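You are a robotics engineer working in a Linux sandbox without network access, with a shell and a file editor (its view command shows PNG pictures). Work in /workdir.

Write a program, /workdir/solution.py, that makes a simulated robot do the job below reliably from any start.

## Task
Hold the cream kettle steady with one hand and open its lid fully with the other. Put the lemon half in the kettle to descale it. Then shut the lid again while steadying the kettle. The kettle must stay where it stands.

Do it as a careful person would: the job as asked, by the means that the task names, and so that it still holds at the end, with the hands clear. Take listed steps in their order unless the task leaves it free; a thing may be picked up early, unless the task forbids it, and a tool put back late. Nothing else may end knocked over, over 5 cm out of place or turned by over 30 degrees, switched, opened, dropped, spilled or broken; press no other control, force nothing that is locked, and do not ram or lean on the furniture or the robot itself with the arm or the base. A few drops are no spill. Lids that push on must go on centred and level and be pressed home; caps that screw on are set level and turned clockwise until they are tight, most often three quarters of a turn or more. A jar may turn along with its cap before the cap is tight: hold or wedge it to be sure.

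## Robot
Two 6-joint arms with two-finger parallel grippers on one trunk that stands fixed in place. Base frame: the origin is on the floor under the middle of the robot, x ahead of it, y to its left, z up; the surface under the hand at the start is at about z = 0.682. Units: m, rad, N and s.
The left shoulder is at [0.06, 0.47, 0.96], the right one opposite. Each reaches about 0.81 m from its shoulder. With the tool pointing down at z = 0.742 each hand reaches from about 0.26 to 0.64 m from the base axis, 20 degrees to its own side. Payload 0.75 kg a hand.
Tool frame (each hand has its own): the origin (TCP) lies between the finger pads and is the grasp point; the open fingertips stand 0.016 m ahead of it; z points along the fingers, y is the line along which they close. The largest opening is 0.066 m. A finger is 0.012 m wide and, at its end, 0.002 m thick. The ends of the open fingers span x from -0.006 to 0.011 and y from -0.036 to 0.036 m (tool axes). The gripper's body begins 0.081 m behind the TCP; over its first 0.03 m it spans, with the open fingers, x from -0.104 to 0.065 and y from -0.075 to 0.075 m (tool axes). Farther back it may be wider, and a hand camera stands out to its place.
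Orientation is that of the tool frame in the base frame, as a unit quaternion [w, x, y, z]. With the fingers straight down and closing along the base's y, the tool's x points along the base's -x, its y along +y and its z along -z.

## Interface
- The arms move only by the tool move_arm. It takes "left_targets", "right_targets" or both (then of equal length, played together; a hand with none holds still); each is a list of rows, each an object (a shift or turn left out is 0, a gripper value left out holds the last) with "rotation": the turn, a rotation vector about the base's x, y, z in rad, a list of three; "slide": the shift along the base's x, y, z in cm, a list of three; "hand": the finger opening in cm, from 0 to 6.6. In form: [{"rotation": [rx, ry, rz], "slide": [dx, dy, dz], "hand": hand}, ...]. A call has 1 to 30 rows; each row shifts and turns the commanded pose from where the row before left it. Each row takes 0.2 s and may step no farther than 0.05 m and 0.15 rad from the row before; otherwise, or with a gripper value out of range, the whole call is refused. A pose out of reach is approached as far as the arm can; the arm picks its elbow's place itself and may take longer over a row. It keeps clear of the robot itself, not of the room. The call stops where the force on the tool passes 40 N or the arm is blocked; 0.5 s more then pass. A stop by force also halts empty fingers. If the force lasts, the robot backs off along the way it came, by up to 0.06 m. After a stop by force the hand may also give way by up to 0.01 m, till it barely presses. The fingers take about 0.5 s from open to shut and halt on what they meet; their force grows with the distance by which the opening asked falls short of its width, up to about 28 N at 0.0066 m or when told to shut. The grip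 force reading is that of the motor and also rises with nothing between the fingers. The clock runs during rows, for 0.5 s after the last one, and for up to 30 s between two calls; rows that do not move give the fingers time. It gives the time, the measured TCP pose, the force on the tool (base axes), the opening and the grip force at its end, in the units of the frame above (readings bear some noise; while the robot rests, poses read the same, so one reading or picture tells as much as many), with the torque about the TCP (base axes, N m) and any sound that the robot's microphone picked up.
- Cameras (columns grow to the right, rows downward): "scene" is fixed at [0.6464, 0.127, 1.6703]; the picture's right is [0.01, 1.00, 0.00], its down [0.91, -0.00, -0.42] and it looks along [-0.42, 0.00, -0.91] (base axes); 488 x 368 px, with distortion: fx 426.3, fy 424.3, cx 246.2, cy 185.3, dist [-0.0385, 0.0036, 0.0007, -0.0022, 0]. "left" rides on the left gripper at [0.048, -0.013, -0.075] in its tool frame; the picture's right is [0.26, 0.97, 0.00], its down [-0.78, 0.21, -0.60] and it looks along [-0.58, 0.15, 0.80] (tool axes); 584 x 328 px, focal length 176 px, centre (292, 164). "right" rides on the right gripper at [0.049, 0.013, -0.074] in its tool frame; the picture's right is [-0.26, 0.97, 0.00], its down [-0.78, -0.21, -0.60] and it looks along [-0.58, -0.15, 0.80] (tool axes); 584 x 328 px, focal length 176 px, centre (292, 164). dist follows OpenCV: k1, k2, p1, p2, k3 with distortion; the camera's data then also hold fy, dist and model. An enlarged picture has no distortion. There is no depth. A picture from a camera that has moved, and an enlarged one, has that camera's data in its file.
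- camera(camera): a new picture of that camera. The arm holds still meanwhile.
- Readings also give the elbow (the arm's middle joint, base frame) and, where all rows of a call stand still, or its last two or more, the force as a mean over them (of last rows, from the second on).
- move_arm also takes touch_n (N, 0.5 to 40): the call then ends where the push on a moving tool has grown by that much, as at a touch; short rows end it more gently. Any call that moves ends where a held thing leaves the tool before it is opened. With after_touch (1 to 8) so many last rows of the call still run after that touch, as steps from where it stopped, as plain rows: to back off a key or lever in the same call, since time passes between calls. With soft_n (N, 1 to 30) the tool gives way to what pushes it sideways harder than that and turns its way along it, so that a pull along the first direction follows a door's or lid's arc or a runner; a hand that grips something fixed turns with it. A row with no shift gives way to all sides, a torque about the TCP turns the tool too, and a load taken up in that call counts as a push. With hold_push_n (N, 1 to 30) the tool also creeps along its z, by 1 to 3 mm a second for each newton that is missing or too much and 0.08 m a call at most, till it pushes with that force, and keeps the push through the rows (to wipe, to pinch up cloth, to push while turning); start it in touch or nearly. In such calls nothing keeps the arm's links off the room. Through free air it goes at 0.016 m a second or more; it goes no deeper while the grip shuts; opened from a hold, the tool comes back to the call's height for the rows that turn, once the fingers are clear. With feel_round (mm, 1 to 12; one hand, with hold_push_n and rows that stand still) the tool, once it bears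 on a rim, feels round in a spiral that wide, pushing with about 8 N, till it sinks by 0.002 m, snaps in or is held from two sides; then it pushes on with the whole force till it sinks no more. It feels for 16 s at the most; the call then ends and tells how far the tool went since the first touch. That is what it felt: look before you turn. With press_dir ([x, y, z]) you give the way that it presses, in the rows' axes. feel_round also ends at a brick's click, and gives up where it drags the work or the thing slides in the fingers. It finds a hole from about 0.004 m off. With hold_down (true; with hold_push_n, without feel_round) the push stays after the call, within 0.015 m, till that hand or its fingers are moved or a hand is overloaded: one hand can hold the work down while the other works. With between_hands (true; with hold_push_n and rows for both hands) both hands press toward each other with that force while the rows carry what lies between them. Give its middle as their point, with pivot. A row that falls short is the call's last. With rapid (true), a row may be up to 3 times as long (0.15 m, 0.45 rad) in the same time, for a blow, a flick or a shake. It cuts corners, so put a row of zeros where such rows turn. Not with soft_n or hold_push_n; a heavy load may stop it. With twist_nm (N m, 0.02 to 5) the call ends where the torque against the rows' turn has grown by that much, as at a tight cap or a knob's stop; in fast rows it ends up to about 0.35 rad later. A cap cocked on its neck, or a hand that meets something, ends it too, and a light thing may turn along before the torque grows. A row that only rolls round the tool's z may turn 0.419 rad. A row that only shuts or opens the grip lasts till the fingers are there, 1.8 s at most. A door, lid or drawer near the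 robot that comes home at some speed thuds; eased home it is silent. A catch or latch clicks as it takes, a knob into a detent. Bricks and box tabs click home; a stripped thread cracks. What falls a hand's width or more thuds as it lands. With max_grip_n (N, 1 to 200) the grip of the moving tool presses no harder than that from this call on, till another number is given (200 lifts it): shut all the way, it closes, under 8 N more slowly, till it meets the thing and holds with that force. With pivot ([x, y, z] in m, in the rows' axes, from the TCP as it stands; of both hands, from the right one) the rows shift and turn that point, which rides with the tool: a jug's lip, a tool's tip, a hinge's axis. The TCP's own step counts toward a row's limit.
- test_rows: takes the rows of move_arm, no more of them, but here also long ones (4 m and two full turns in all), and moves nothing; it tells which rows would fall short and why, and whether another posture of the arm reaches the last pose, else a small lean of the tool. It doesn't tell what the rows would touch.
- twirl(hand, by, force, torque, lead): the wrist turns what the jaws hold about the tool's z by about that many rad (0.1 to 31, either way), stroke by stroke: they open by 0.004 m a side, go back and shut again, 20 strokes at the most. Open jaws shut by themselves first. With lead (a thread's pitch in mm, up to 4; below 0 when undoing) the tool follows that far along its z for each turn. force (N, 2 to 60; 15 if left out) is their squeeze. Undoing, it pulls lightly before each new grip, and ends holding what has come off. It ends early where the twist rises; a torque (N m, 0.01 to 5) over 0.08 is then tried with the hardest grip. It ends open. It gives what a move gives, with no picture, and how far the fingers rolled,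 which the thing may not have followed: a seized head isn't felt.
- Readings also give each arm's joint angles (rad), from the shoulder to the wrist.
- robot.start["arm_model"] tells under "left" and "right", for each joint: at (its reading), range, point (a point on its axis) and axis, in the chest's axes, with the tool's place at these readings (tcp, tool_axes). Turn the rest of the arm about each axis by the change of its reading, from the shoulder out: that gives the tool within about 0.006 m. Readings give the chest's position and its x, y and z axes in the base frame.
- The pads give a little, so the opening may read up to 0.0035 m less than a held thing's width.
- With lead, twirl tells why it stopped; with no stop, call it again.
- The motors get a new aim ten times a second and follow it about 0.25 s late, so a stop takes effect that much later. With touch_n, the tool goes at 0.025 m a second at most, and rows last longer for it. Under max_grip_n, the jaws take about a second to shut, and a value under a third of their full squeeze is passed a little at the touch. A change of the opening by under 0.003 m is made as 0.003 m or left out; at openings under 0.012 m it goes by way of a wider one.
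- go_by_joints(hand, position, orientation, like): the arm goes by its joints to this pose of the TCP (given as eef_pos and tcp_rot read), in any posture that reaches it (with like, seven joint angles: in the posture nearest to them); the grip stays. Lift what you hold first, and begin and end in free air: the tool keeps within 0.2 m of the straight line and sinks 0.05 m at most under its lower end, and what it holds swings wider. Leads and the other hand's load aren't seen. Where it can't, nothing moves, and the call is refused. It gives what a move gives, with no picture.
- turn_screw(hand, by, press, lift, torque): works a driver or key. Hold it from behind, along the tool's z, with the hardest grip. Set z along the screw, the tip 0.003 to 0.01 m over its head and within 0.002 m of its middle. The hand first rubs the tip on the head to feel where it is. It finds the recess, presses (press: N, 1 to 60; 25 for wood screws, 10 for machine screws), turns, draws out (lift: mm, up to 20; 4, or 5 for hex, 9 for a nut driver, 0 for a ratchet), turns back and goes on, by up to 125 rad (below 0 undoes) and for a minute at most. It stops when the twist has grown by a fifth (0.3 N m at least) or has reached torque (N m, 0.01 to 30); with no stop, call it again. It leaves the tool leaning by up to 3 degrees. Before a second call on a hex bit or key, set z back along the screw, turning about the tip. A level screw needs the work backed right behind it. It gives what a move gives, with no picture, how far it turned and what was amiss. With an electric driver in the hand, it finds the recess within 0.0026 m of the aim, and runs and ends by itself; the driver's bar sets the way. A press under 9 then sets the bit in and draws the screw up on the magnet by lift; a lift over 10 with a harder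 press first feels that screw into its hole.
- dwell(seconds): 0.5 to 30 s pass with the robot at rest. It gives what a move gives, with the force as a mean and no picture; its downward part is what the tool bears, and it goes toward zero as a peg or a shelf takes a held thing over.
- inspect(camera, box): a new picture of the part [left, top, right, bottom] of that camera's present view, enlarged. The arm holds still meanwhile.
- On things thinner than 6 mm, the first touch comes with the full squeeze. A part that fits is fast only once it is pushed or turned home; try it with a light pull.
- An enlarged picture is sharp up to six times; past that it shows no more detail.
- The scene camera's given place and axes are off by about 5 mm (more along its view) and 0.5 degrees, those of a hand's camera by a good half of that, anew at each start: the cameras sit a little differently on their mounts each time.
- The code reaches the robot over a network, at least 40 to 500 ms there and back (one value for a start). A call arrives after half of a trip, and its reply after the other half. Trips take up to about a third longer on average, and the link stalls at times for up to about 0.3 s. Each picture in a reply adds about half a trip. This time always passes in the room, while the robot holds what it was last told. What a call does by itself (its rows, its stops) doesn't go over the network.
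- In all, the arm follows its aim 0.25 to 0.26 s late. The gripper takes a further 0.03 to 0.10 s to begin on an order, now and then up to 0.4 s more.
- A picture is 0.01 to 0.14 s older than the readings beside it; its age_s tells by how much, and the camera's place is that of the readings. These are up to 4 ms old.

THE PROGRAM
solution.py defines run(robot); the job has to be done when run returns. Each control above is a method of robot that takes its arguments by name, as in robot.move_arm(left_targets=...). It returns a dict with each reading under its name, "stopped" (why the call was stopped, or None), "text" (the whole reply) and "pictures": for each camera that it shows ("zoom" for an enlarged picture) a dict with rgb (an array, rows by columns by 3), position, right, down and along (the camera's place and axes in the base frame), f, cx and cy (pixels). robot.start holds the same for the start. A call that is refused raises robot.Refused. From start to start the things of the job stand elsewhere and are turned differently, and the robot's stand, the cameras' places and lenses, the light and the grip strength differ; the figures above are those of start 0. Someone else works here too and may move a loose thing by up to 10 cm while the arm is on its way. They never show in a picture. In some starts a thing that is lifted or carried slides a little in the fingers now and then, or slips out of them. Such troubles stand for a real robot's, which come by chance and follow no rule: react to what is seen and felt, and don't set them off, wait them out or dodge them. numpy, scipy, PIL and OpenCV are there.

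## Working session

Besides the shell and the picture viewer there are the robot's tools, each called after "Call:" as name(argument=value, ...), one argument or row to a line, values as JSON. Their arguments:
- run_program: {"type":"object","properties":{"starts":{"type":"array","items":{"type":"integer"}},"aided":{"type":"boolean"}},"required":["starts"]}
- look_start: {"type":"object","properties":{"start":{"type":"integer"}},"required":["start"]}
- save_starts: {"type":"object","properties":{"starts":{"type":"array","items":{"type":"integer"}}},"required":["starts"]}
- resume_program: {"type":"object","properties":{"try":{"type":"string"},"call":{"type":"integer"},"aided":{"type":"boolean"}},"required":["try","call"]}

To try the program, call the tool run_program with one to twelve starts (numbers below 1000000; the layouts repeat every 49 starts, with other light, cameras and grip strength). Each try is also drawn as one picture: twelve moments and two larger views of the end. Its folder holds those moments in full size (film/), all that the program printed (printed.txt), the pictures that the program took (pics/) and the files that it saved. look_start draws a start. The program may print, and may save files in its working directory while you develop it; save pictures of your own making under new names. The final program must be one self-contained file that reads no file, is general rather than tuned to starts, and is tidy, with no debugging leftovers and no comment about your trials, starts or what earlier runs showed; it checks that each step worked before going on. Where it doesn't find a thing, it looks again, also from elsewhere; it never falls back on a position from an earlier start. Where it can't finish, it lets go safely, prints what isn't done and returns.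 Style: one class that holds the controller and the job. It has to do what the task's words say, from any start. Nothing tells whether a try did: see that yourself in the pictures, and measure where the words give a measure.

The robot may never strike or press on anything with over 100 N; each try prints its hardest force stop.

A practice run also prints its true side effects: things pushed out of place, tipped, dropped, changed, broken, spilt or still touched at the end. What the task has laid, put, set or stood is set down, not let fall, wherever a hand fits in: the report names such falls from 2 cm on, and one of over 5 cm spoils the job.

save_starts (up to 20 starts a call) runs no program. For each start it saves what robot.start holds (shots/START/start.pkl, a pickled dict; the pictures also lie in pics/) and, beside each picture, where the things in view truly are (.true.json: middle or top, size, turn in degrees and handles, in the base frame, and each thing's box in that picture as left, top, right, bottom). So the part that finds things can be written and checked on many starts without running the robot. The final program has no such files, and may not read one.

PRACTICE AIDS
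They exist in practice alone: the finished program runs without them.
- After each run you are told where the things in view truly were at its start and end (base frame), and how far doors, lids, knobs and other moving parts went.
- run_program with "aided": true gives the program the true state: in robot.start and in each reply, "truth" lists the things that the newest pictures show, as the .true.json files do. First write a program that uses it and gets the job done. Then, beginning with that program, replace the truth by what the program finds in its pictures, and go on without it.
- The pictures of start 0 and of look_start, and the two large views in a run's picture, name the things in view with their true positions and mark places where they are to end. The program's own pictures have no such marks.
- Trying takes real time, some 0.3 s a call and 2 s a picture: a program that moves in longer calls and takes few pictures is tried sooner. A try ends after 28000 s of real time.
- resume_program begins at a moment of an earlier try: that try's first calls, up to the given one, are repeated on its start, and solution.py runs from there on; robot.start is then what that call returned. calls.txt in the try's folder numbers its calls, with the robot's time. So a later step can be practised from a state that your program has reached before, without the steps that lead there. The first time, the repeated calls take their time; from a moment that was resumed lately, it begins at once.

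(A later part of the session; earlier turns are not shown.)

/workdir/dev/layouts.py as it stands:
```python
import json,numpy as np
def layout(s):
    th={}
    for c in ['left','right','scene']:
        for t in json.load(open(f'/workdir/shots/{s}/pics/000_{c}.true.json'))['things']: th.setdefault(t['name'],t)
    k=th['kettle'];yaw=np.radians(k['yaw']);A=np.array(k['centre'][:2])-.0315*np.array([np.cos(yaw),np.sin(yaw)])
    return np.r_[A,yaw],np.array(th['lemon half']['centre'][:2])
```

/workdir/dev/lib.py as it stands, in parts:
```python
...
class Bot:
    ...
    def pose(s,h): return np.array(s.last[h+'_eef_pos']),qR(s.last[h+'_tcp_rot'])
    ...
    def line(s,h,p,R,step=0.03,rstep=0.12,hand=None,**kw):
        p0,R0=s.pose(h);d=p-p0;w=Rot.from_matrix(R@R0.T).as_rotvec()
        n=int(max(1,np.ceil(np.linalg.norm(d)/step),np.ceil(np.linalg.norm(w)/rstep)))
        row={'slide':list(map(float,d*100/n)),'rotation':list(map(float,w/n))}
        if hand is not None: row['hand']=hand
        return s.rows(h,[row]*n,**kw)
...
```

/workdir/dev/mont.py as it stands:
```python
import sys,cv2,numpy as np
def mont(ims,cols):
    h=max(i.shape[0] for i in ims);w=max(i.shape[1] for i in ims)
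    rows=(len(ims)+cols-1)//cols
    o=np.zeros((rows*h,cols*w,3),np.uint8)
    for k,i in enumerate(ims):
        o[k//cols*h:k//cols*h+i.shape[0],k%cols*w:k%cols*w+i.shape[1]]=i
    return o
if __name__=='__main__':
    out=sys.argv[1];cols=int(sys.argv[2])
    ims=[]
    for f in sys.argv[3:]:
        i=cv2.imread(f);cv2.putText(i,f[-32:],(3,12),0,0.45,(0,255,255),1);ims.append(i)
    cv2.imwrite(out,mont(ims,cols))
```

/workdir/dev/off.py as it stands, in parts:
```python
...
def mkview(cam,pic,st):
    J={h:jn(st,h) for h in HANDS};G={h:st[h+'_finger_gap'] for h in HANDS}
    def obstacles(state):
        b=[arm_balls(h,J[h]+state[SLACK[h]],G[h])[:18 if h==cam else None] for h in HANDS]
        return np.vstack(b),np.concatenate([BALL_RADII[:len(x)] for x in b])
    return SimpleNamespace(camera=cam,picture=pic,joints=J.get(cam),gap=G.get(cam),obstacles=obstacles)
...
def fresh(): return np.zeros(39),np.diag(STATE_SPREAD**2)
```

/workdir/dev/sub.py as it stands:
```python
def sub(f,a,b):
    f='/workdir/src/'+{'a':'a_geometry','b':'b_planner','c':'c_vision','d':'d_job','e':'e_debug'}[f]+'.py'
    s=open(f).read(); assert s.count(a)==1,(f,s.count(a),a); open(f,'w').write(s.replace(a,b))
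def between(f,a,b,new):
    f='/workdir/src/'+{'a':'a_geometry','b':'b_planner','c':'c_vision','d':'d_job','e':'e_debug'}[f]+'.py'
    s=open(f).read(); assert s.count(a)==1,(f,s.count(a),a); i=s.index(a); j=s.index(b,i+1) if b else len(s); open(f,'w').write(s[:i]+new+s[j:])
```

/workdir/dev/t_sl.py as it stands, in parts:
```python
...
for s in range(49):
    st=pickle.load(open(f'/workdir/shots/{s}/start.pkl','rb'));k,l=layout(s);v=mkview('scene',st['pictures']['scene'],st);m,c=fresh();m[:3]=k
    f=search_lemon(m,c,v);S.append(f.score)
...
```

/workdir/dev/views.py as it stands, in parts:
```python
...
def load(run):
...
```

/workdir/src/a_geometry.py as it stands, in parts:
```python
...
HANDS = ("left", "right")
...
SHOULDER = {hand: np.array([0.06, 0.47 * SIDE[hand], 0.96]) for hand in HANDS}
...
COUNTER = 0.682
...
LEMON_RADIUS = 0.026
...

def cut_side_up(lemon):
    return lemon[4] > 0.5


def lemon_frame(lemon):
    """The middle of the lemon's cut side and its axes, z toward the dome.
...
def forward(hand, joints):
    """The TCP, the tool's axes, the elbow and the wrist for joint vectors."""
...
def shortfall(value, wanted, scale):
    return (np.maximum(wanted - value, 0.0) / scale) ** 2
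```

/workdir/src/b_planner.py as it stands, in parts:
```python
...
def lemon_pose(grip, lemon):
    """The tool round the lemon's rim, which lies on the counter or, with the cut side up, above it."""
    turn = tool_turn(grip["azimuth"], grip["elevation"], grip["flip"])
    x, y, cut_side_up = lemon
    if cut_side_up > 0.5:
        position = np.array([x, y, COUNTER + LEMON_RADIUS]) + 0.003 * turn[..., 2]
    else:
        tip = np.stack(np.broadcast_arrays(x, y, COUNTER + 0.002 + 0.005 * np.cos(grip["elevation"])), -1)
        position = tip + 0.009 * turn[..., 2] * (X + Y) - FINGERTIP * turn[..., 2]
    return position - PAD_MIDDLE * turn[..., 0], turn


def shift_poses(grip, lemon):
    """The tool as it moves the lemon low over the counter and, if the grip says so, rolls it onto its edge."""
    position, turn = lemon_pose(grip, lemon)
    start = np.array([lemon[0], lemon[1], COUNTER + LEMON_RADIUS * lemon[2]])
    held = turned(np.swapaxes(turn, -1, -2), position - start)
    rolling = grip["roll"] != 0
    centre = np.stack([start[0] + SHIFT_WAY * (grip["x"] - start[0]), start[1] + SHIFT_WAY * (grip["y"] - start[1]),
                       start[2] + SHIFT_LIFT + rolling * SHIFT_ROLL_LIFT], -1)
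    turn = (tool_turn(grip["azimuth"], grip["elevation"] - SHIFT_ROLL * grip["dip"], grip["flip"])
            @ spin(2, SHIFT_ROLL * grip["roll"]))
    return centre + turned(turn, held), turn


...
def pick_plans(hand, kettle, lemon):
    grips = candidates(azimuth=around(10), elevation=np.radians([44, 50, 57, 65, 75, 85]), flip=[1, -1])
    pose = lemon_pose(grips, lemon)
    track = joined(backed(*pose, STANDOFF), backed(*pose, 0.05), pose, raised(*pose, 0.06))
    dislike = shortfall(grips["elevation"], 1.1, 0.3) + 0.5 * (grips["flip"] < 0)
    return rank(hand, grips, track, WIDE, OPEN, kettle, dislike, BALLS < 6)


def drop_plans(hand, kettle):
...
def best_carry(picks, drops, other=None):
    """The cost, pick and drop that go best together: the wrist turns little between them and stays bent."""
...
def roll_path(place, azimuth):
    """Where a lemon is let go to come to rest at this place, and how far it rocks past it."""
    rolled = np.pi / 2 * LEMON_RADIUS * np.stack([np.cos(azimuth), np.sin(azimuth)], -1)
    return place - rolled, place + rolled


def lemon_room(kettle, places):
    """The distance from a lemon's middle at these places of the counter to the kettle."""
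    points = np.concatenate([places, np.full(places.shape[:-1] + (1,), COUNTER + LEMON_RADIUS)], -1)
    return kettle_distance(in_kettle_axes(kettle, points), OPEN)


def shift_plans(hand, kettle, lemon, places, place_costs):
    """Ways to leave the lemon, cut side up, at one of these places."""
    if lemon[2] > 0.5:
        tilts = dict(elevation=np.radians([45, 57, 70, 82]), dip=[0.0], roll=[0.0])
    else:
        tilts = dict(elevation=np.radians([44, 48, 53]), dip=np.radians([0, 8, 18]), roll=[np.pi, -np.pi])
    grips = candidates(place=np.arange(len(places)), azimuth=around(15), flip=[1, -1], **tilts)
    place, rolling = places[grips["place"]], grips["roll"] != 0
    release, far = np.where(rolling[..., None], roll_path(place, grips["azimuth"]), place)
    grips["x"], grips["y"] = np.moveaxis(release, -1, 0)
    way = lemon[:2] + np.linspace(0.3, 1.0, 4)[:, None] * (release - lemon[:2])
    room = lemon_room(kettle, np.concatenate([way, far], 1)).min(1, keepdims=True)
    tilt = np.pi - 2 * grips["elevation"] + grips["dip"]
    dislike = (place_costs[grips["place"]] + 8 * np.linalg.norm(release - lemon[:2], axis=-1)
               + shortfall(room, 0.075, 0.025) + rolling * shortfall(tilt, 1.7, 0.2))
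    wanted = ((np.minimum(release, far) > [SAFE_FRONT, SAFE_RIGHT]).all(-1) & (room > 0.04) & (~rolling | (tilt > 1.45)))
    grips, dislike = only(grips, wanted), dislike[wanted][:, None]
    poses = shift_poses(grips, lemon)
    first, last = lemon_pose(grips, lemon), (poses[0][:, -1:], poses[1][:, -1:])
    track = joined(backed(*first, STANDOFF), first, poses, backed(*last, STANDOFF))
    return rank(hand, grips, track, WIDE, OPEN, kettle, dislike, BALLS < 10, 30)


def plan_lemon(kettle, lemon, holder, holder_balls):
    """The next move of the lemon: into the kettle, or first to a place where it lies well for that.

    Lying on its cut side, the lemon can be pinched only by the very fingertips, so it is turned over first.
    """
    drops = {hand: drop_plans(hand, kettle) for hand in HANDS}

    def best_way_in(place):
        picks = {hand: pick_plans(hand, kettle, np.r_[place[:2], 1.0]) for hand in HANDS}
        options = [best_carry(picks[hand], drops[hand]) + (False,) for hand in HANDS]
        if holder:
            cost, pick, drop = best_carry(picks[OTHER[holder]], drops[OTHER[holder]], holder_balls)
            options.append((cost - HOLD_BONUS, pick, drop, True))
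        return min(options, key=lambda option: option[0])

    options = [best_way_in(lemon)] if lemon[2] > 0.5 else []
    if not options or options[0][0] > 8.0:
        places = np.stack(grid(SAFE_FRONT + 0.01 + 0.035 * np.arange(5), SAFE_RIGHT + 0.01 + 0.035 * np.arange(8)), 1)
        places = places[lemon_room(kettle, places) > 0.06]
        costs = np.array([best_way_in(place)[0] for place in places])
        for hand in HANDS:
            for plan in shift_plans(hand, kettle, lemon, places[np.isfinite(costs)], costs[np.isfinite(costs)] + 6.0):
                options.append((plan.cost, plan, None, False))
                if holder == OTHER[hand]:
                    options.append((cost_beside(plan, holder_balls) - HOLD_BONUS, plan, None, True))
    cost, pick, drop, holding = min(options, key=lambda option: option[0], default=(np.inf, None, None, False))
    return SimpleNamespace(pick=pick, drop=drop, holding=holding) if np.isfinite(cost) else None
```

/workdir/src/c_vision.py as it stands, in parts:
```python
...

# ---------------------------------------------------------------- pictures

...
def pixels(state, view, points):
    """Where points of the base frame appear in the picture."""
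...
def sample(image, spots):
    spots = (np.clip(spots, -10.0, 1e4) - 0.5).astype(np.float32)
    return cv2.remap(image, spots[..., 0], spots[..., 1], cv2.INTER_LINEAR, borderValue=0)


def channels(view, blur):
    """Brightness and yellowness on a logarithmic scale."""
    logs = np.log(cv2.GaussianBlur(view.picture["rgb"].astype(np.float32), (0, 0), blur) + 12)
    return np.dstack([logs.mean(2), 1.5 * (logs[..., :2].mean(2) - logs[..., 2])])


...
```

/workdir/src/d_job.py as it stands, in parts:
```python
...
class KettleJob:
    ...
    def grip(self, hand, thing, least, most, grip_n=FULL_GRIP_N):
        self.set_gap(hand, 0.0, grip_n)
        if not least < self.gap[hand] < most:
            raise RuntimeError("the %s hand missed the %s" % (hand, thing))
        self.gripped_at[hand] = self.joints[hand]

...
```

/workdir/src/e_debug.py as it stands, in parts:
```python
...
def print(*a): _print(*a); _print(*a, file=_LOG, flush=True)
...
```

```bash
cd /workdir && python - <<'EOF'
import sys;sys.path.insert(0,'dev')
from sub import *
sub('a','''    x, y, cut_side_up = lemon
    if cut_side_up > 0.5:
        position = np.array([x, y, COUNTER + LEMON_RADIUS]) + 0.003 * turn[..., 2]
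    else:
        tip = np.stack(np.broadcast_arrays(x, y, COUNTER + 0.002 + 0.005 * np.cos(grip["elevation"])), -1)
''' if False else 'def cut_side_up','def cut_side_up') if False else None
sub('b','''    x, y, cut_side_up = lemon
    if cut_side_up > 0.5:
        position = np.array([x, y, COUNTER + LEMON_RADIUS]) + 0.003 * turn[..., 2]
    else:
        tip = np.stack(np.broadcast_arrays(x, y, COUNTER + 0.002 + 0.005 * np.cos(grip["elevation"])), -1)
''','''    middle = lemon_frame(lemon)[0]
    if cut_side_up(lemon):
        position = middle + 0.003 * turn[..., 2]
    else:
        tip = middle + (0.002 + 0.005 * np.cos(grip["elevation"]))[..., None] * Z
''')
sub('b','''    start = np.array([lemon[0], lemon[1], COUNTER + LEMON_RADIUS * lemon[2]])
''','''    start = lemon_frame(lemon)[0]
''')
sub('b','''    dislike = shortfall(grips["elevation"], 1.1, 0.3) + 0.5 * (grips["flip"] < 0)
''','''    askew = pose[1][..., 1] @ lemon_frame(lemon)[1][:, 2]
    dislike = shortfall(grips["elevation"], 1.1, 0.3) + 0.5 * (grips["flip"] < 0) + (askew / 0.25) ** 2
''')
sub('b','''    if lemon[2] > 0.5:
        tilts''','''    if cut_side_up(lemon):
        tilts''')
sub('b','''    def best_way_in(place):
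        picks = {hand: pick_plans(hand, kettle, np.r_[place[:2], 1.0]) for hand in HANDS}''','''    def best_way_in(lying):
        picks = {hand: pick_plans(hand, kettle, lying) for hand in HANDS}''')
sub('b','if lemon[2] > 0.5 else []','if cut_side_up(lemon) else []')
sub('b','best_way_in(place)[0] for','best_way_in(np.r_[place, 0.0, 0.0, 1.0])[0] for')
EOF
cat > dev/lplans.py <<'EOF'
from off import *
def g(p):
    if p is None: return '-'
    d=np.linalg.norm(forward(p.hand,p.joints)[3]-SHOULDER[p.hand],axis=1).max()
    return p.hand[0].upper()+'%.1f['%p.cost+','.join(f'{np.degrees(v):.0f}' if k in('azimuth','elevation','dip','roll') else f'{v*1000:.0f}' if k in('x','y','height','ahead','shy') else f'{v:g}' for k,v in p.grip.items() if k!='place')+']%.0f'%(d*1000)
if __name__=='__main__':
  for s in (range(49) if len(sys.argv)<2 else map(int,sys.argv[1:])):
    k,l=layout(s);t=time.time();P=plan_lemon(k,np.r_[l,0,0,0],None,None);t=time.time()-t;o=f'{s} {k[:2]} {np.degrees(k[2]):.0f} {l} '
    if P:
        p=P.pick;o+=g(p)
        if P.drop: o+=' DIRECT '+g(P.drop)
        else:
            place=np.array([p.grip['x'],p.grip['y']]);place=(place+roll_path(place,p.grip['azimuth'])[1]*0+ROLLED*np.array([np.cos(p.grip['azimuth']),np.sin(p.grip['azimuth'])]) if 'ROLLED' in globals() else roll_path(place,p.grip['azimuth'])[1])
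            P=plan_lemon(k,np.r_[place,0,0,1],None,None);o+=' -> '+(g(P.pick)+' '+g(P.drop) if P else 'NONE')
    print(o,'%.0fs'%t,flush=True)
EOF
(python dev/lplans.py $(seq 0 24) > /tmp/l0.txt & python dev/lplans.py $(seq 25 48) > /tmp/l1.txt; wait); cat /tmp/l0.txt /tmp/l1.txt
```

```text
0 [0.447 0.154] -147 [ 0.467 -0.033] R11.7[270,1,44,0,180,370,-4]515 -> L1.3[150,57,1]519 L1.3[220,57,-1,0,8,3,0]512 2s
1 [0.441 0.081] 3 [ 0.399 -0.261] R9.1[180,1,44,0,180,446,-150]414 -> R0.1[170,65,1]433 R1.5[210,35,1,12,8,3,0]522 2s
2 [0.544 0.095] -18 [ 0.385 -0.252] R10.5[270,1,44,0,-180,370,-4]458 -> L1.3[130,65,1]526 L0.5[170,57,1,0,8,3,0]513 2s
3 [0.507 0.096] 16 [ 0.299 -0.18 ] R10.1[270,1,44,0,-180,370,31]483 -> L0.6[150,65,1]506 L0.6[160,57,1,0,8,3,0]510 2s
4 [0.415 0.185] -53 [ 0.419 -0.055] R10.2[195,1,44,0,180,444,-34]479 -> L2.2[150,57,1]534 L0.8[230,57,1,0,8,3,0]390 2s
5 [0.473 0.011] 84 [ 0.551 -0.177] R8.8[180,1,44,0,180,516,-150]468 -> R0.1[220,75,1]479 R1.2[150,57,1,0,8,3,0]533 2s
6 [0.469 0.22 ] -89 [ 0.428 -0.087] R9.3[270,1,44,0,-180,370,31]483 -> L0.6[90,65,1]510 L0.6[200,57,1,0,8,3,0]418 2s
7 [0.403 0.117] 173 [ 0.343 -0.124] R12.0[270,1,44,0,-180,370,-74]413 -> R0.1[280,65,1]431 R4.8[100,25,1,12,18,12,0]543 3s
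8 [0.35  0.113] 22 [ 0.437 -0.062] R8.6[195,1,44,0,180,444,-69]455 -> R0.2[180,65,1]476 R1.3[190,35,1,12,8,3,0]518 2s
9 [0.548 0.159] -77 [ 0.445 -0.123] R9.6[270,1,44,0,-180,370,31]483 -> L0.6[90,65,1]510 L0.5[190,57,1,0,8,3,0]504 2s
10 [0.375 0.117] 98 [ 0.47  -0.086] R8.9[255,1,44,0,-180,451,-76]460 -> R0.2[270,65,1]474 R1.4[170,35,1,12,8,3,0]522 3s
11 [0.417 0.098] 1 [ 0.485 -0.162] R8.6[180,1,44,0,180,481,-150]435 -> R0.1[170,65,1]455 R1.7[210,35,1,12,8,3,0]530 2s
12 [0.538 0.017] 178 [ 0.533 -0.156] R17.6[180,1,44,0,180,516,-150]469 -> R0.2[260,65,1]473 R9.9[90,15,1,12,18,12,0]565 2s
13 [0.433 0.053] 7 [ 0.533 -0.138] R9.2[180,-1,48,18,180,516,-150]484 -> R0.2[190,75,1]485 R1.3[210,45,1,12,8,3,0]513 1s
14 [0.363 0.051] -4 [ 0.469 -0.186] R7.6[180,1,44,0,180,446,-150]414 -> R0.0[200,85,1]460 R0.8[230,57,1,0,8,3,0]510 1s
15 [0.431 0.122] -124 [ 0.443 -0.097]  2s
16 [0.524 0.071] 80 [ 0.326 -0.051] R10.5[270,1,44,0,-180,370,-74]413 -> R0.2[280,57,1]422 R3.0[170,15,1,24,8,3,0]527 3s
17 [0.434 0.114] -29 [ 0.454 -0.133] R10.1[180,-1,48,8,180,446,-150]437 -> R0.1[170,65,1]433 R3.0[240,25,1,12,8,12,0]532 2s
18 [0.506 0.139] -155 [ 0.359 -0.145] R11.3[270,1,44,0,-180,370,-4]458 -> L1.3[130,65,1]526 L1.4[240,45,1,12,8,3,0]514 2s
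19 [ 0.481 -0.042] -95 [ 0.368 -0.248]  2s
20 [0.442 0.145] -5 [ 0.502 -0.17 ] R10.7[270,1,44,0,-180,370,-4]483 -> L1.3[150,57,1]519 L0.4[180,57,1,0,8,3,0]431 2s
21 [0.503 0.156] -163 [ 0.515 -0.043] R12.4[195,1,44,0,180,444,1]514 -> L1.4[150,65,-1]520 L1.6[240,35,1,12,8,3,0]527 2s
22 [0.435 0.163] -154 [ 0.518 -0.035] R12.4[195,1,44,0,180,444,1]522 -> L2.0[170,57,-1]526 L0.8[230,57,1,0,8,3,0]492 2s
23 [0.352 0.134] 75 [ 0.463 -0.109] R8.8[180,-1,48,8,180,446,-115]461 -> R0.1[180,65,1]448 R1.6[140,35,1,12,8,3,0]529 3s
24 [0.401 0.085] 173 [ 0.424 -0.142] R10.5[180,1,44,0,180,446,-150]414 -> R0.1[280,65,1]438 R3.5[110,25,1,12,8,12,0]540 3s
25 [0.48  0.138] -13 [ 0.308 -0.088] R9.1[270,1,44,0,-180,370,31]483 -> L0.6[150,65,1]506 L0.4[180,57,1,0,8,3,0]451 2s
26 [0.405 0.148] -88 [ 0.379 -0.057] R11.1[270,1,44,0,-180,370,-39]435 -> L3.3[140,57,-1]538 L0.4[180,57,1,0,8,3,0]425 2s
27 [0.464 0.186] -48 [ 0.438 -0.142] R10.0[270,1,44,0,-180,370,-4]458 -> L1.3[90,57,1]521 L0.6[160,57,1,0,8,3,0]419 2s
28 [0.406 0.069] -44 [ 0.472 -0.25 ] R9.5[180,1,44,0,180,446,-150]414 -> R0.1[170,65,1]433 R2.0[240,35,1,12,8,3,0]536 1s
29 [0.478 0.069] -93 [ 0.326 -0.073]  2s
30 [0.354 0.086] 97 [ 0.341 -0.104] R7.7[270,1,44,0,-180,370,-74]413 -> R0.0[240,85,1]460 R1.0[150,57,1,0,8,3,0]528 3s
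31 [0.435 0.125] -67 [ 0.389 -0.102] R13.6[195,1,44,0,180,444,-69]450 -> L5.3[140,50,1]541 L0.8[230,57,1,0,8,3,0]425 2s
32 [0.44  0.109] 15 [ 0.29  -0.032] R9.8[270,1,44,0,-180,370,-74]413 -> R0.1[180,65,1]429 R2.4[200,35,1,12,8,3,0]541 2s
33 [ 0.454 -0.003] -2 [ 0.304 -0.171]  1s
34 [0.486 0.217] -90 [ 0.329 -0.149] R9.8[270,1,44,0,-180,370,31]483 -> L0.6[90,65,1]510 L0.5[190,57,1,0,8,3,0]457 2s
35 [0.545 0.111] -4 [ 0.401 -0.022] R8.7[270,1,44,0,-180,370,31]483 -> L0.6[150,65,1]506 L0.5[170,57,1,0,8,3,0]513 3s
36 [0.451 0.149] 152 [ 0.5   -0.066] R14.5[255,1,44,0,-180,486,-76]495 -> R0.5[260,57,1]477 R6.0[110,15,1,24,8,12,0]554 3s
37 [0.511 0.169] -97 [ 0.408 -0.131] R9.7[270,1,44,0,-180,370,-4]458 -> L1.3[90,57,1]521 L0.5[190,57,1,0,8,3,0]507 2s
38 [0.478 0.107] 101 [ 0.56  -0.095] R13.2[180,-1,48,8,180,516,-115]533 -> R0.5[260,57,1]477 R3.1[150,15,1,24,8,3,0]523 3s
39 [0.393 0.136] 5 [0.372 0.005] R10.0[270,1,44,0,-180,370,-4]469 -> L1.3[150,57,1]519 L0.4[180,57,1,0,8,3,0]437 2s
40 [0.429 0.102] -97 [ 0.519 -0.125] R15.6[270,-1,48,8,-180,370,-39]516 -> L3.2[150,50,1]537 L1.0[180,70,-1,0,8,3,0]519 1s
41 [0.477 0.017] 106 [ 0.456 -0.174] R8.1[180,1,44,0,180,446,-150]414 -> R0.1[280,65,1]438 R1.2[150,35,1,12,8,3,0]500 2s
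42 [0.456 0.161] -76 [ 0.372 -0.137] R10.6[270,1,44,0,-180,370,-4]458 -> L1.3[110,65,1]527 L0.5[190,57,1,0,8,3,0]424 1s
43 [0.496 0.078] 98 [ 0.436 -0.136] R9.9[180,-1,48,8,180,446,-150]425 -> R0.1[170,65,1]433 R2.9[110,25,1,12,8,12,0]526 2s
44 [0.392 0.133] -10 [ 0.432 -0.034] R12.0[270,-1,53,18,-180,440,-74]495 -> R0.2[180,65,1]470 R2.5[230,35,1,12,8,3,0]541 2s
45 [0.432 0.053] 22 [ 0.384 -0.177] R8.7[270,1,44,0,-180,370,-74]413 -> R0.0[180,75,1]445 R1.2[190,45,1,12,8,3,0]517 2s
46 [0.351 0.029] 25 [ 0.531 -0.148] R7.8[180,1,44,0,180,516,-150]473 -> R0.2[190,75,1]485 R0.5[190,57,1,0,8,3,0]491 1s
47 [0.449 0.132] -39 [ 0.46  -0.076] R12.5[195,1,44,0,180,444,-104]456 -> R0.3[180,57,1]437 R4.7[250,15,1,24,8,3,0]550 2s
48 [0.46  0.148] 139 [ 0.43  -0.104] R13.2[195,1,44,0,180,444,-104]422 -> R0.3[270,57,1]434 R5.8[120,15,1,24,8,12,0]552 3s
```

```bash
cd /workdir && cat dev/layouts.py; ls shots/15 shots/15/pics; python -c "
import json;d=json.load(open('shots/15/pics/000_scene.true.json'))
for t in (d if isinstance(d,list) else d.get('things',d)): print(t)"; python dev/mont.py /tmp/a.png 3 shots/{15,19,29,33,2,35}/pics/000_scene.png
```

```text
import json,numpy as np
def layout(s):
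    th={}
    for c in ['left','right','scene']:
        for t in json.load(open(f'/workdir/shots/{s}/pics/000_{c}.true.json'))['things']: th.setdefault(t['name'],t)
    k=th['kettle'];yaw=np.radians(k['yaw']);A=np.array(k['centre'][:2])-.0315*np.array([np.cos(yaw),np.sin(yaw)])
    return np.r_[A,yaw],np.array(th['lemon half']['centre'][:2])
shots/15:
pics
start.pkl

shots/15/pics:
000_left.json
000_left.png
000_left.true.json
000_right.json
000_right.png
000_right.true.json
000_scene.json
000_scene.png
000_scene.true.json
{'name': 'kettle', 'centre': [0.413, 0.096, 0.78], 'size': [0.219, 0.156, 0.196], 'yaw': -124.0, 'tilt': 0, 'foot_top_z': [0.682, 0.878], 'handles': [[0.361, 0.018, 0.795]], 'box': [225, 226, 325, 309]}
{'name': 'kettle lid', 'centre': [0.43, 0.119, 0.881], 'handles': [[0.438, 0.133, 0.904]], 'moves': 'turns', 'axis': [0.83, -0.56, 0.0], 'pivot': [0.397, 0.071, 0.881], 'now': -0.0, 'shut_open': [0.0, 82.0], 'box': [252, 226, 316, 287]}
{'name': 'lemon half', 'centre': [0.443, -0.097, 0.695], 'size': [0.053, 0.053, 0.026], 'yaw': -18.0, 'tilt': 0, 'foot_top_z': [0.682, 0.708], 'box': [174, 279, 197, 303]}
{'name': 'kettle switch', 'centre': [0.32, 0.13, 0.704], 'handles': [[0.315, 0.13, 0.708]], 'moves': 'turns', 'axis': [-0.07, -1.0, 0.0], 'pivot': [0.359, 0.127, 0.704], 'now': -0.0, 'shut_open': [0.0, 14.0], 'box': [271, 220, 283, 228]}
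{'name': 'lid', 'centre': [0.52, 0.315, 0.777], 'size': [0.063, 0.062, 0.012], 'yaw': -81.0, 'tilt': 0, 'foot_top_z': [0.771, 0.783], 'box': [365, 283, 397, 315]}
{'name': 'apricot jam jar', 'centre': [0.52, 0.315, 0.731], 'size': [0.074, 0.074, 0.098], 'yaw': -81.0, 'tilt': 0, 'foot_top_z': [0.682, 0.78], 'box': [353, 283, 392, 321]}
```

View /tmp/a.png

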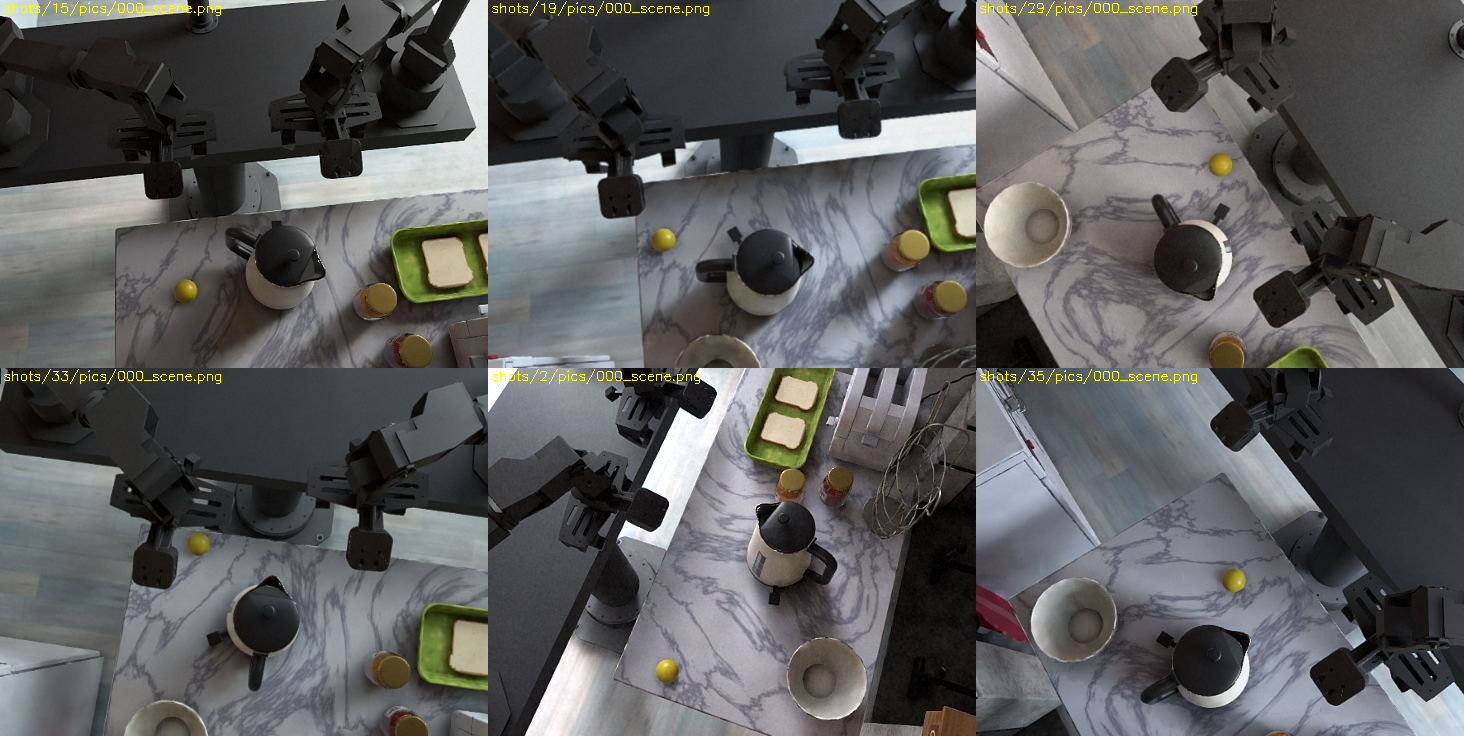

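```bash
cd /workdir && cat > dev/t_edge.py <<'EOF'
from off import *
ims=[];J={}
for s in range(49):
    th={}
    for c in ['left','right','scene']:
        for t in json.load(open(f'/workdir/shots/{s}/pics/000_{c}.true.json'))['things']: th.setdefault(t['name'],t)
    j=th.get('apricot jam jar');k,l=layout(s)
    if j: J[s]=np.array(j['centre'][:2]);print(s,j['centre'][:2],j['yaw'],'lemon-jar',(l-J[s]).round(3),'kettle-jar',(k[:2]-J[s]).round(3))
for s in (15,19,29,33,2,35):
    st=pickle.load(open(f'/workdir/shots/{s}/start.pkl','rb'));v=mkview('scene',st['pictures']['scene'],st);m,c=fresh()
    xs,ys=np.meshgrid(np.arange(.15,.75,.002),np.arange(-.45,.45,.002),indexing='ij')
    im=sample(v.picture['rgb'][:,:,::-1].copy(),pixels(m,v,np.stack([xs,ys,xs*0+COUNTER],-1)))
    for x in(.2,.3,.36): cv2.line(im,(0,int((x-.15)/.002)),(450,int((x-.15)/.002)),(0,0,255))
    for y in(-.3,-.16,0): cv2.line(im,(int((y+.45)/.002),0),(int((y+.45)/.002),300),(0,0,255))
    cv2.putText(im,str(s),(3,14),0,.5,(0,255,255));ims.append(im)
cv2.imwrite('/tmp/a.png',mont(ims,3))
EOF
python dev/t_edge.py
```

```text
3 [0.52, 0.315] -81.0 lemon-jar [-0.221 -0.495] kettle-jar [-0.013 -0.219]
4 [0.52, 0.365] -81.0 lemon-jar [-0.101 -0.42 ] kettle-jar [-0.105 -0.18 ]
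7 [0.52, 0.365] -81.0 lemon-jar [-0.177 -0.489] kettle-jar [-0.117 -0.248]
9 [0.52, 0.315] -81.0 lemon-jar [-0.075 -0.438] kettle-jar [ 0.028 -0.156]
10 [0.52, 0.315] -81.0 lemon-jar [-0.05  -0.401] kettle-jar [-0.145 -0.198]
11 [0.52, 0.315] -81.0 lemon-jar [-0.035 -0.477] kettle-jar [-0.103 -0.217]
12 [0.52, 0.215] -81.0 lemon-jar [ 0.013 -0.371] kettle-jar [ 0.018 -0.198]
13 [0.52, 0.265] -81.0 lemon-jar [ 0.013 -0.403] kettle-jar [-0.087 -0.212]
15 [0.52, 0.315] -81.0 lemon-jar [-0.077 -0.412] kettle-jar [-0.089 -0.193]
18 [0.52, 0.365] -81.0 lemon-jar [-0.161 -0.51 ] kettle-jar [-0.014 -0.226]
19 [0.47, 0.265] -81.0 lemon-jar [-0.102 -0.513] kettle-jar [ 0.011 -0.307]
22 [0.52, 0.365] -81.0 lemon-jar [-0.002 -0.4  ] kettle-jar [-0.085 -0.202]
23 [0.52, 0.365] -81.0 lemon-jar [-0.057 -0.474] kettle-jar [-0.168 -0.231]
24 [0.52, 0.265] -81.0 lemon-jar [-0.096 -0.407] kettle-jar [-0.119 -0.18 ]
25 [0.52, 0.315] -81.0 lemon-jar [-0.212 -0.403] kettle-jar [-0.04  -0.177]
26 [0.52, 0.315] -81.0 lemon-jar [-0.141 -0.372] kettle-jar [-0.115 -0.167]
28 [0.52, 0.265] -81.0 lemon-jar [-0.048 -0.515] kettle-jar [-0.114 -0.196]
29 [0.52, 0.265] -81.0 lemon-jar [-0.194 -0.338] kettle-jar [-0.042 -0.196]
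30 [0.52, 0.315] -81.0 lemon-jar [-0.179 -0.419] kettle-jar [-0.166 -0.229]
31 [0.52, 0.315] -81.0 lemon-jar [-0.131 -0.417] kettle-jar [-0.085 -0.19 ]
32 [0.52, 0.365] -81.0 lemon-jar [-0.23  -0.397] kettle-jar [-0.08  -0.256]
35 [0.52, 0.315] -81.0 lemon-jar [-0.119 -0.337] kettle-jar [ 0.025 -0.204]
36 [0.52, 0.365] -81.0 lemon-jar [-0.02  -0.431] kettle-jar [-0.069 -0.216]
37 [0.52, 0.315] -81.0 lemon-jar [-0.112 -0.446] kettle-jar [-0.009 -0.146]
38 [0.57, 0.315] -81.0 lemon-jar [-0.01 -0.41] kettle-jar [-0.092 -0.208]
41 [0.52, 0.265] -81.0 lemon-jar [-0.064 -0.439] kettle-jar [-0.043 -0.248]
42 [0.57, 0.315] -81.0 lemon-jar [-0.198 -0.452] kettle-jar [-0.114 -0.154]
43 [0.52, 0.315] -81.0 lemon-jar [-0.084 -0.451] kettle-jar [-0.024 -0.237]
46 [0.52, 0.265] -81.0 lemon-jar [ 0.011 -0.413] kettle-jar [-0.169 -0.236]
48 [0.57, 0.365] -81.0 lemon-jar [-0.14  -0.469] kettle-jar [-0.11  -0.217]
```

View /tmp/a.png

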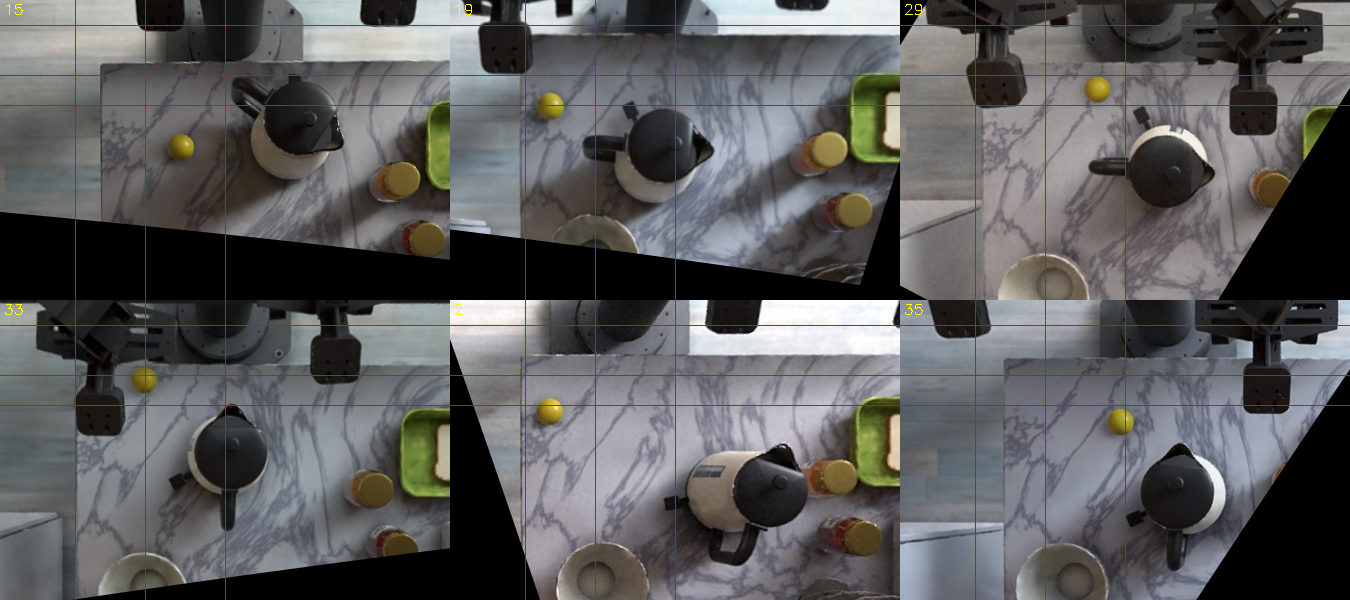

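```bash
cd /workdir && cat > dev/t_edge.py <<'EOF'
from off import *
def counter_edges(mean, view):
    light = channels(view, 0.8)
    found=[];dbg=[]
    for axis, across, along in ((0, np.arange(0.2, 0.345, 0.002), np.arange(-0.17, 0.33, 0.004)),
                                (1, np.arange(-0.37, -0.17, 0.002), np.arange(0.34, 0.6, 0.004))):
        strengths=[]
        for slant in (-0.015,0,.015):
            a,b=np.meshgrid(across,along,indexing='ij');a=a+slant*(b-b.mean())
            pts=np.stack([a,b][::1-2*axis]+[a*0+COUNTER],-1)
            strip=sample(light,pixels(mean,view,pts))
            step=np.linalg.norm(strip[4:]-strip[:-4],axis=-1)*(strip[4:,:,0]*strip[:-4,:,0]>0)
            strengths.append(np.percentile(step,50,axis=1))
        s=np.max(strengths,0);x=across[2:-2];k=s.argmax()
        found.append((x[k],s[k],s[np.abs(x-x[k])>.015].max(),np.median(s)))
    return found
for s in range(49):
    th={}
    for c in ['left','right','scene']:
        for t in json.load(open(f'/workdir/shots/{s}/pics/000_{c}.true.json'))['things']: th.setdefault(t['name'],t)
    j=th.get('apricot jam jar');k,l=layout(s)
    st=pickle.load(open(f'/workdir/shots/{s}/start.pkl','rb'));v=mkview('scene',st['pictures']['scene'],st);m,c=fresh()
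    f=counter_edges(m,v)
    print(s,np.array(f[0]),np.array(f[1]),(np.array([f[0][0],f[1][0]])-j['centre'][:2]) if j else '')
EOF
python dev/t_edge.py
```

```text
0 [0.278 0.41  0.064 0.034] [-0.2    0.17   0.049  0.015] 
1 [0.324 0.259 0.043 0.028] [-0.312  0.346  0.11   0.038] 
2 [0.26  0.519 0.047 0.039] [-0.312  0.261  0.171  0.034] 
3 [0.264 0.402 0.078 0.036] [-0.248  0.32   0.057  0.009] [-0.256 -0.563]
4 [0.266 0.344 0.077 0.043] [-0.218  0.12   0.055  0.016] [-0.254 -0.583]
5 [0.32  0.469 0.071 0.043] [-0.256  0.239  0.056  0.026] 
6 [0.332 0.428 0.083 0.042] [-0.2    0.182  0.035  0.018] 
7 [0.296 0.393 0.247 0.088] [-0.206  0.2    0.041  0.004] [-0.224 -0.571]
8 [0.268 0.424 0.234 0.096] [-0.268  0.216  0.105  0.038] 
9 [0.264 0.304 0.075 0.05 ] [-0.256  0.125  0.087  0.017] [-0.256 -0.571]
10 [0.264 0.237 0.052 0.038] [-0.286  0.194  0.099  0.049] [-0.256 -0.601]
11 [0.272 0.28  0.07  0.032] [-0.258  0.282  0.096  0.019] [-0.248 -0.573]
12 [0.264 0.537 0.052 0.035] [-0.348  0.218  0.073  0.022] [-0.256 -0.563]
13 [0.274 0.53  0.053 0.038] [-0.302  0.315  0.067  0.026] [-0.246 -0.567]
14 [0.226 0.317 0.258 0.073] [-0.3    0.227  0.1    0.033] 
15 [0.272 0.646 0.082 0.054] [-0.252  0.285  0.081  0.02 ] [-0.248 -0.567]
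16 [0.262 0.394 0.055 0.031] [-0.192  0.021  0.017  0.   ] 
17 [0.316 0.478 0.053 0.036] [-0.266  0.222  0.053  0.017] 
18 [0.272 0.375 0.055 0.03 ] [-0.216  0.215  0.116  0.012] [-0.248 -0.581]
19 [0.22  0.801 0.099 0.057] [-0.312  0.234  0.125  0.052] [-0.25  -0.577]
20 [0.32  0.289 0.044 0.028] [-0.25   0.33   0.077  0.016] 
21 [0.28  0.329 0.063 0.037] [-0.264  0.189  0.073  0.023] 
22 [0.282 0.455 0.071 0.029] [-0.198  0.257  0.039  0.022] [-0.238 -0.563]
23 [0.266 0.505 0.077 0.052] [-0.202  0.508  0.047  0.015] [-0.254 -0.567]
24 [0.268 0.233 0.067 0.044] [-0.31   0.211  0.114  0.048] [-0.252 -0.575]
25 [0.282 0.363 0.069 0.038] [-0.254  0.185  0.084  0.018] [-0.238 -0.569]
26 [0.27  0.414 0.104 0.05 ] [-0.252  0.152  0.071  0.01 ] [-0.25  -0.567]
27 [0.274 0.324 0.109 0.049] [-0.188  0.158  0.023  0.019] 
28 [0.272 0.485 0.213 0.062] [-0.312  0.316  0.126  0.037] [-0.248 -0.577]
29 [0.274 0.507 0.172 0.078] [-0.284  0.204  0.117  0.026] [-0.246 -0.549]
30 [0.254 0.278 0.199 0.085] [-0.254  0.179  0.078  0.015] [-0.266 -0.569]
31 [0.272 0.344 0.064 0.033] [-0.258  0.215  0.082  0.018] [-0.248 -0.573]
32 [0.27  0.457 0.066 0.046] [-0.194  0.347  0.024  0.015] [-0.25  -0.559]
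33 [0.276 0.392 0.089 0.057] [-0.296  0.335  0.138  0.039] 
34 [0.268 0.402 0.063 0.047] [-0.186  0.123  0.024  0.019] 
35 [0.264 0.229 0.118 0.042] [-0.24   0.126  0.102  0.017] [-0.256 -0.555]
36 [0.266 0.449 0.074 0.052] [-0.206  0.289  0.045  0.019] [-0.254 -0.571]
37 [0.276 0.354 0.041 0.032] [-0.248  0.24   0.081  0.014] [-0.244 -0.563]
38 [0.322 0.504 0.067 0.04 ] [-0.248  0.275  0.052  0.018] [-0.248 -0.563]
39 [0.258 0.319 0.053 0.042] [-0.25   0.164  0.132  0.035] 
40 [0.326 0.239 0.062 0.038] [-0.186  0.191  0.143  0.062] 
41 [0.272 0.628 0.056 0.041] [-0.3    0.193  0.072  0.039] [-0.248 -0.565]
42 [0.328 0.237 0.082 0.048] [-0.248  0.219  0.047  0.02 ] [-0.242 -0.563]
43 [0.28  0.558 0.077 0.04 ] [-0.256  0.164  0.057  0.014] [-0.24  -0.571]
44 [0.268 0.436 0.047 0.031] [-0.206  0.229  0.06   0.011] 
45 [0.266 0.193 0.141 0.057] [-0.268  0.226  0.112  0.022] 
46 [0.282 0.419 0.18  0.064] [-0.312  0.128  0.08   0.025] [-0.238 -0.577]
47 [0.272 0.337 0.053 0.044] [-0.268  0.142  0.083  0.018] 
48 [0.318 0.481 0.061 0.034] [-0.194  0.239  0.031  0.006] [-0.252 -0.559]
```

```bash
cd /workdir && cat > dev/t_map.py <<'EOF'
from off import *
for s in map(int,sys.argv[1:]):
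    k,l=layout(s);D={h:drop_plans(h,k) for h in HANDS};print(s,k,l,{h:(len(D[h]),D[h] and round(D[h][0].cost,1)) for h in HANDS})
    ys=np.arange(-.24,.2,.03);print('     '+' '.join('%5.2f'%y for y in ys))
    for x in np.arange(.27,.56,.03):
        o=[]
        for y in ys:
            if lemon_room(k,np.array([[x,y]]))[0]<.045: o.append('    #');continue
            c=[best_carry(pick_plans(h,k,np.r_[x,y,0,0,1]),D[h])[0] if D[h] else np.inf for h in HANDS]
            o.append('%s%4.0f'%('LR'[int(np.argmin(c))],min(c)) if np.isfinite(min(c)) else '    .')
        print('%.2f '%x+' '.join(o))
EOF
python dev/t_map.py 15 19 29 33
```

```text
15 [ 0.431  0.122 -2.164] [ 0.443 -0.097] {'left': (1000, np.float64(0.6)), 'right': (0, [])}
     -0.24 -0.21 -0.18 -0.15 -0.12 -0.09 -0.06 -0.03  0.00  0.03  0.06  0.09  0.12  0.15  0.18
0.27     .     .     .     . L   4 L   2 L   2 L   2 L   1 L   2 L   1     #     #     #     #
0.30     .     .     .     . L   5 L   3 L   3 L   2 L   2 L   3     #     #     #     #     #
0.33     .     .     .     . L   7 L   4 L   5 L   4     #     #     #     #     #     #     #
0.36     .     .     .     .     . L   7     .     .     #     #     #     #     #     #     #
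0.39     .     .     .     .     .     .     .     .     #     #     #     #     #     #     #
0.42     .     .     .     .     .     .     .     .     .     #     #     #     .     .     #
0.45     .     .     .     .     .     .     .     .     .     #     #     #     .     #     #
0.48     .     .     .     .     .     .     .     .     .     #     #     #     #     #     #
0.51     .     .     .     .     .     .     .     .     .     #     #     #     #     #     #
0.54     .     .     .     .     .     .     .     .     .     .     .     #     #     #     .
19 [ 0.481 -0.042 -1.658] [ 0.368 -0.248] {'left': (1000, np.float64(1.3)), 'right': (526, np.float64(5.6))}
     -0.24 -0.21 -0.18 -0.15 -0.12 -0.09 -0.06 -0.03  0.00  0.03  0.06  0.09  0.12  0.15  0.18
0.27 R   7 R   7 R   6 R   6 L   4 L   3 L   2 L   2 L   2 L   2 L   2 L   2 L   3 L   4     .
0.30 R   6 R   6 R   6 R   6 R   6 L   4 L   3 L   2 L   2 L   2 L   2 L   2 L   3 L   4     .
0.33 R   6 R   6 R   6     #     #     #     #     # L   2 L   2 L   2 L   2 L   3 L   3     .
0.36 R   6 R   6 R   6     #     #     #     #     #     # L   2 L   2 L   3 L   3 L   4     .
0.39 R   6 R   6 R   6     #     #     #     #     #     #     # L   2 L   3 L   3 L   6     .
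0.42 R   6 R   6 R   8     #     #     #     #     #     #     #     # L   3 L   4 L   8     .
0.45 R   7 R   7     #     #     #     #     #     #     #     #     # L   6 L   6     .     .
0.48 R   7 R   7     #     #     #     #     .     .     #     #     #     . L   9     .     .
0.51 R   7 R   7     #     #     #     #     #     .     #     #     #     .     .     .     .
0.54 R   7 R   7 R   8     .     #     #     #     #     #     #     #     .     .     .     .
29 [ 0.478  0.069 -1.623] [ 0.326 -0.073] {'left': (1000, np.float64(0.5)), 'right': (0, [])}
     -0.24 -0.21 -0.18 -0.15 -0.12 -0.09 -0.06 -0.03  0.00  0.03  0.06  0.09  0.12  0.15  0.18
0.27     .     .     .     . L   4 L   2 L   1 L   1 L   1 L   1 L   1 L   1 L   2 L   2     .
0.30     .     .     .     . L   4 L   2 L   1 L   1 L   1     # L   1 L   1 L   1 L   2     .
0.33     .     .     .     . L   6 L   3 L   3     #     #     #     #     # L   2 L   3     .
0.36     .     .     .     .     . L   5     #     #     #     #     #     #     .     .     .
0.39     .     .     .     .     .     .     #     #     #     #     #     #     #     #     .
0.42     .     .     .     .     .     .     #     #     #     #     #     #     #     #     .
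0.45     .     .     .     .     .     #     #     #     #     #     #     #     #     #     #
0.48     .     .     .     .     .     #     #     #     #     #     .     .     #     #     #
0.51     .     .     .     .     .     .     #     #     #     #     #     #     #     #     #
0.54     .     .     .     .     .     .     .     #     #     #     #     #     #     #     .
33 [ 0.454 -0.003 -0.035] [ 0.304 -0.171] {'left': (1000, np.float64(0.8)), 'right': (1000, np.float64(0.7))}
     -0.24 -0.21 -0.18 -0.15 -0.12 -0.09 -0.06 -0.03  0.00  0.03  0.06  0.09  0.12  0.15  0.18
0.27 R   1 R   1 R   1 R   1 R   1 R   1 R   1 R   1 R   1 L   1 L   1 L   1 L   2 L   3     .
0.30 R   1 R   1 R   1 R   1 R   1 R   1 R   1 R   1 R   1 L   1 L   1 L   1 L   2 L   3     .
0.33 R   1 R   1 R   1 R   1 R   1 R   1 R   1 L   2 R   3 R   2 L   1 L   1 L   2 L   3     .
0.36 R   1 R   1 R   1 R   1 R   1 R   1     #     #     #     #     # L   2 L   3     .     .
0.39 R   1 R   1 R   1 R   1 R   1     #     #     #     #     #     #     # L   6     .     .
0.42 R   1 R   1 R   1 R   1     #     #     #     #     #     #     #     #     .     .     .
0.45 R   1 R   1 R   1     #     #     #     #     #     .     #     #     #     .     .     .
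0.48 R   1 R   1 R   1     #     #     #     #     #     #     #     #     #     .     .     .
0.51 R   1 R   1     #     #     #     #     #     #     #     #     #     #     .     .     .
0.54 R   1 R   1 R   2     #     #     #     #     #     #     #     #     .     .     .     .
```

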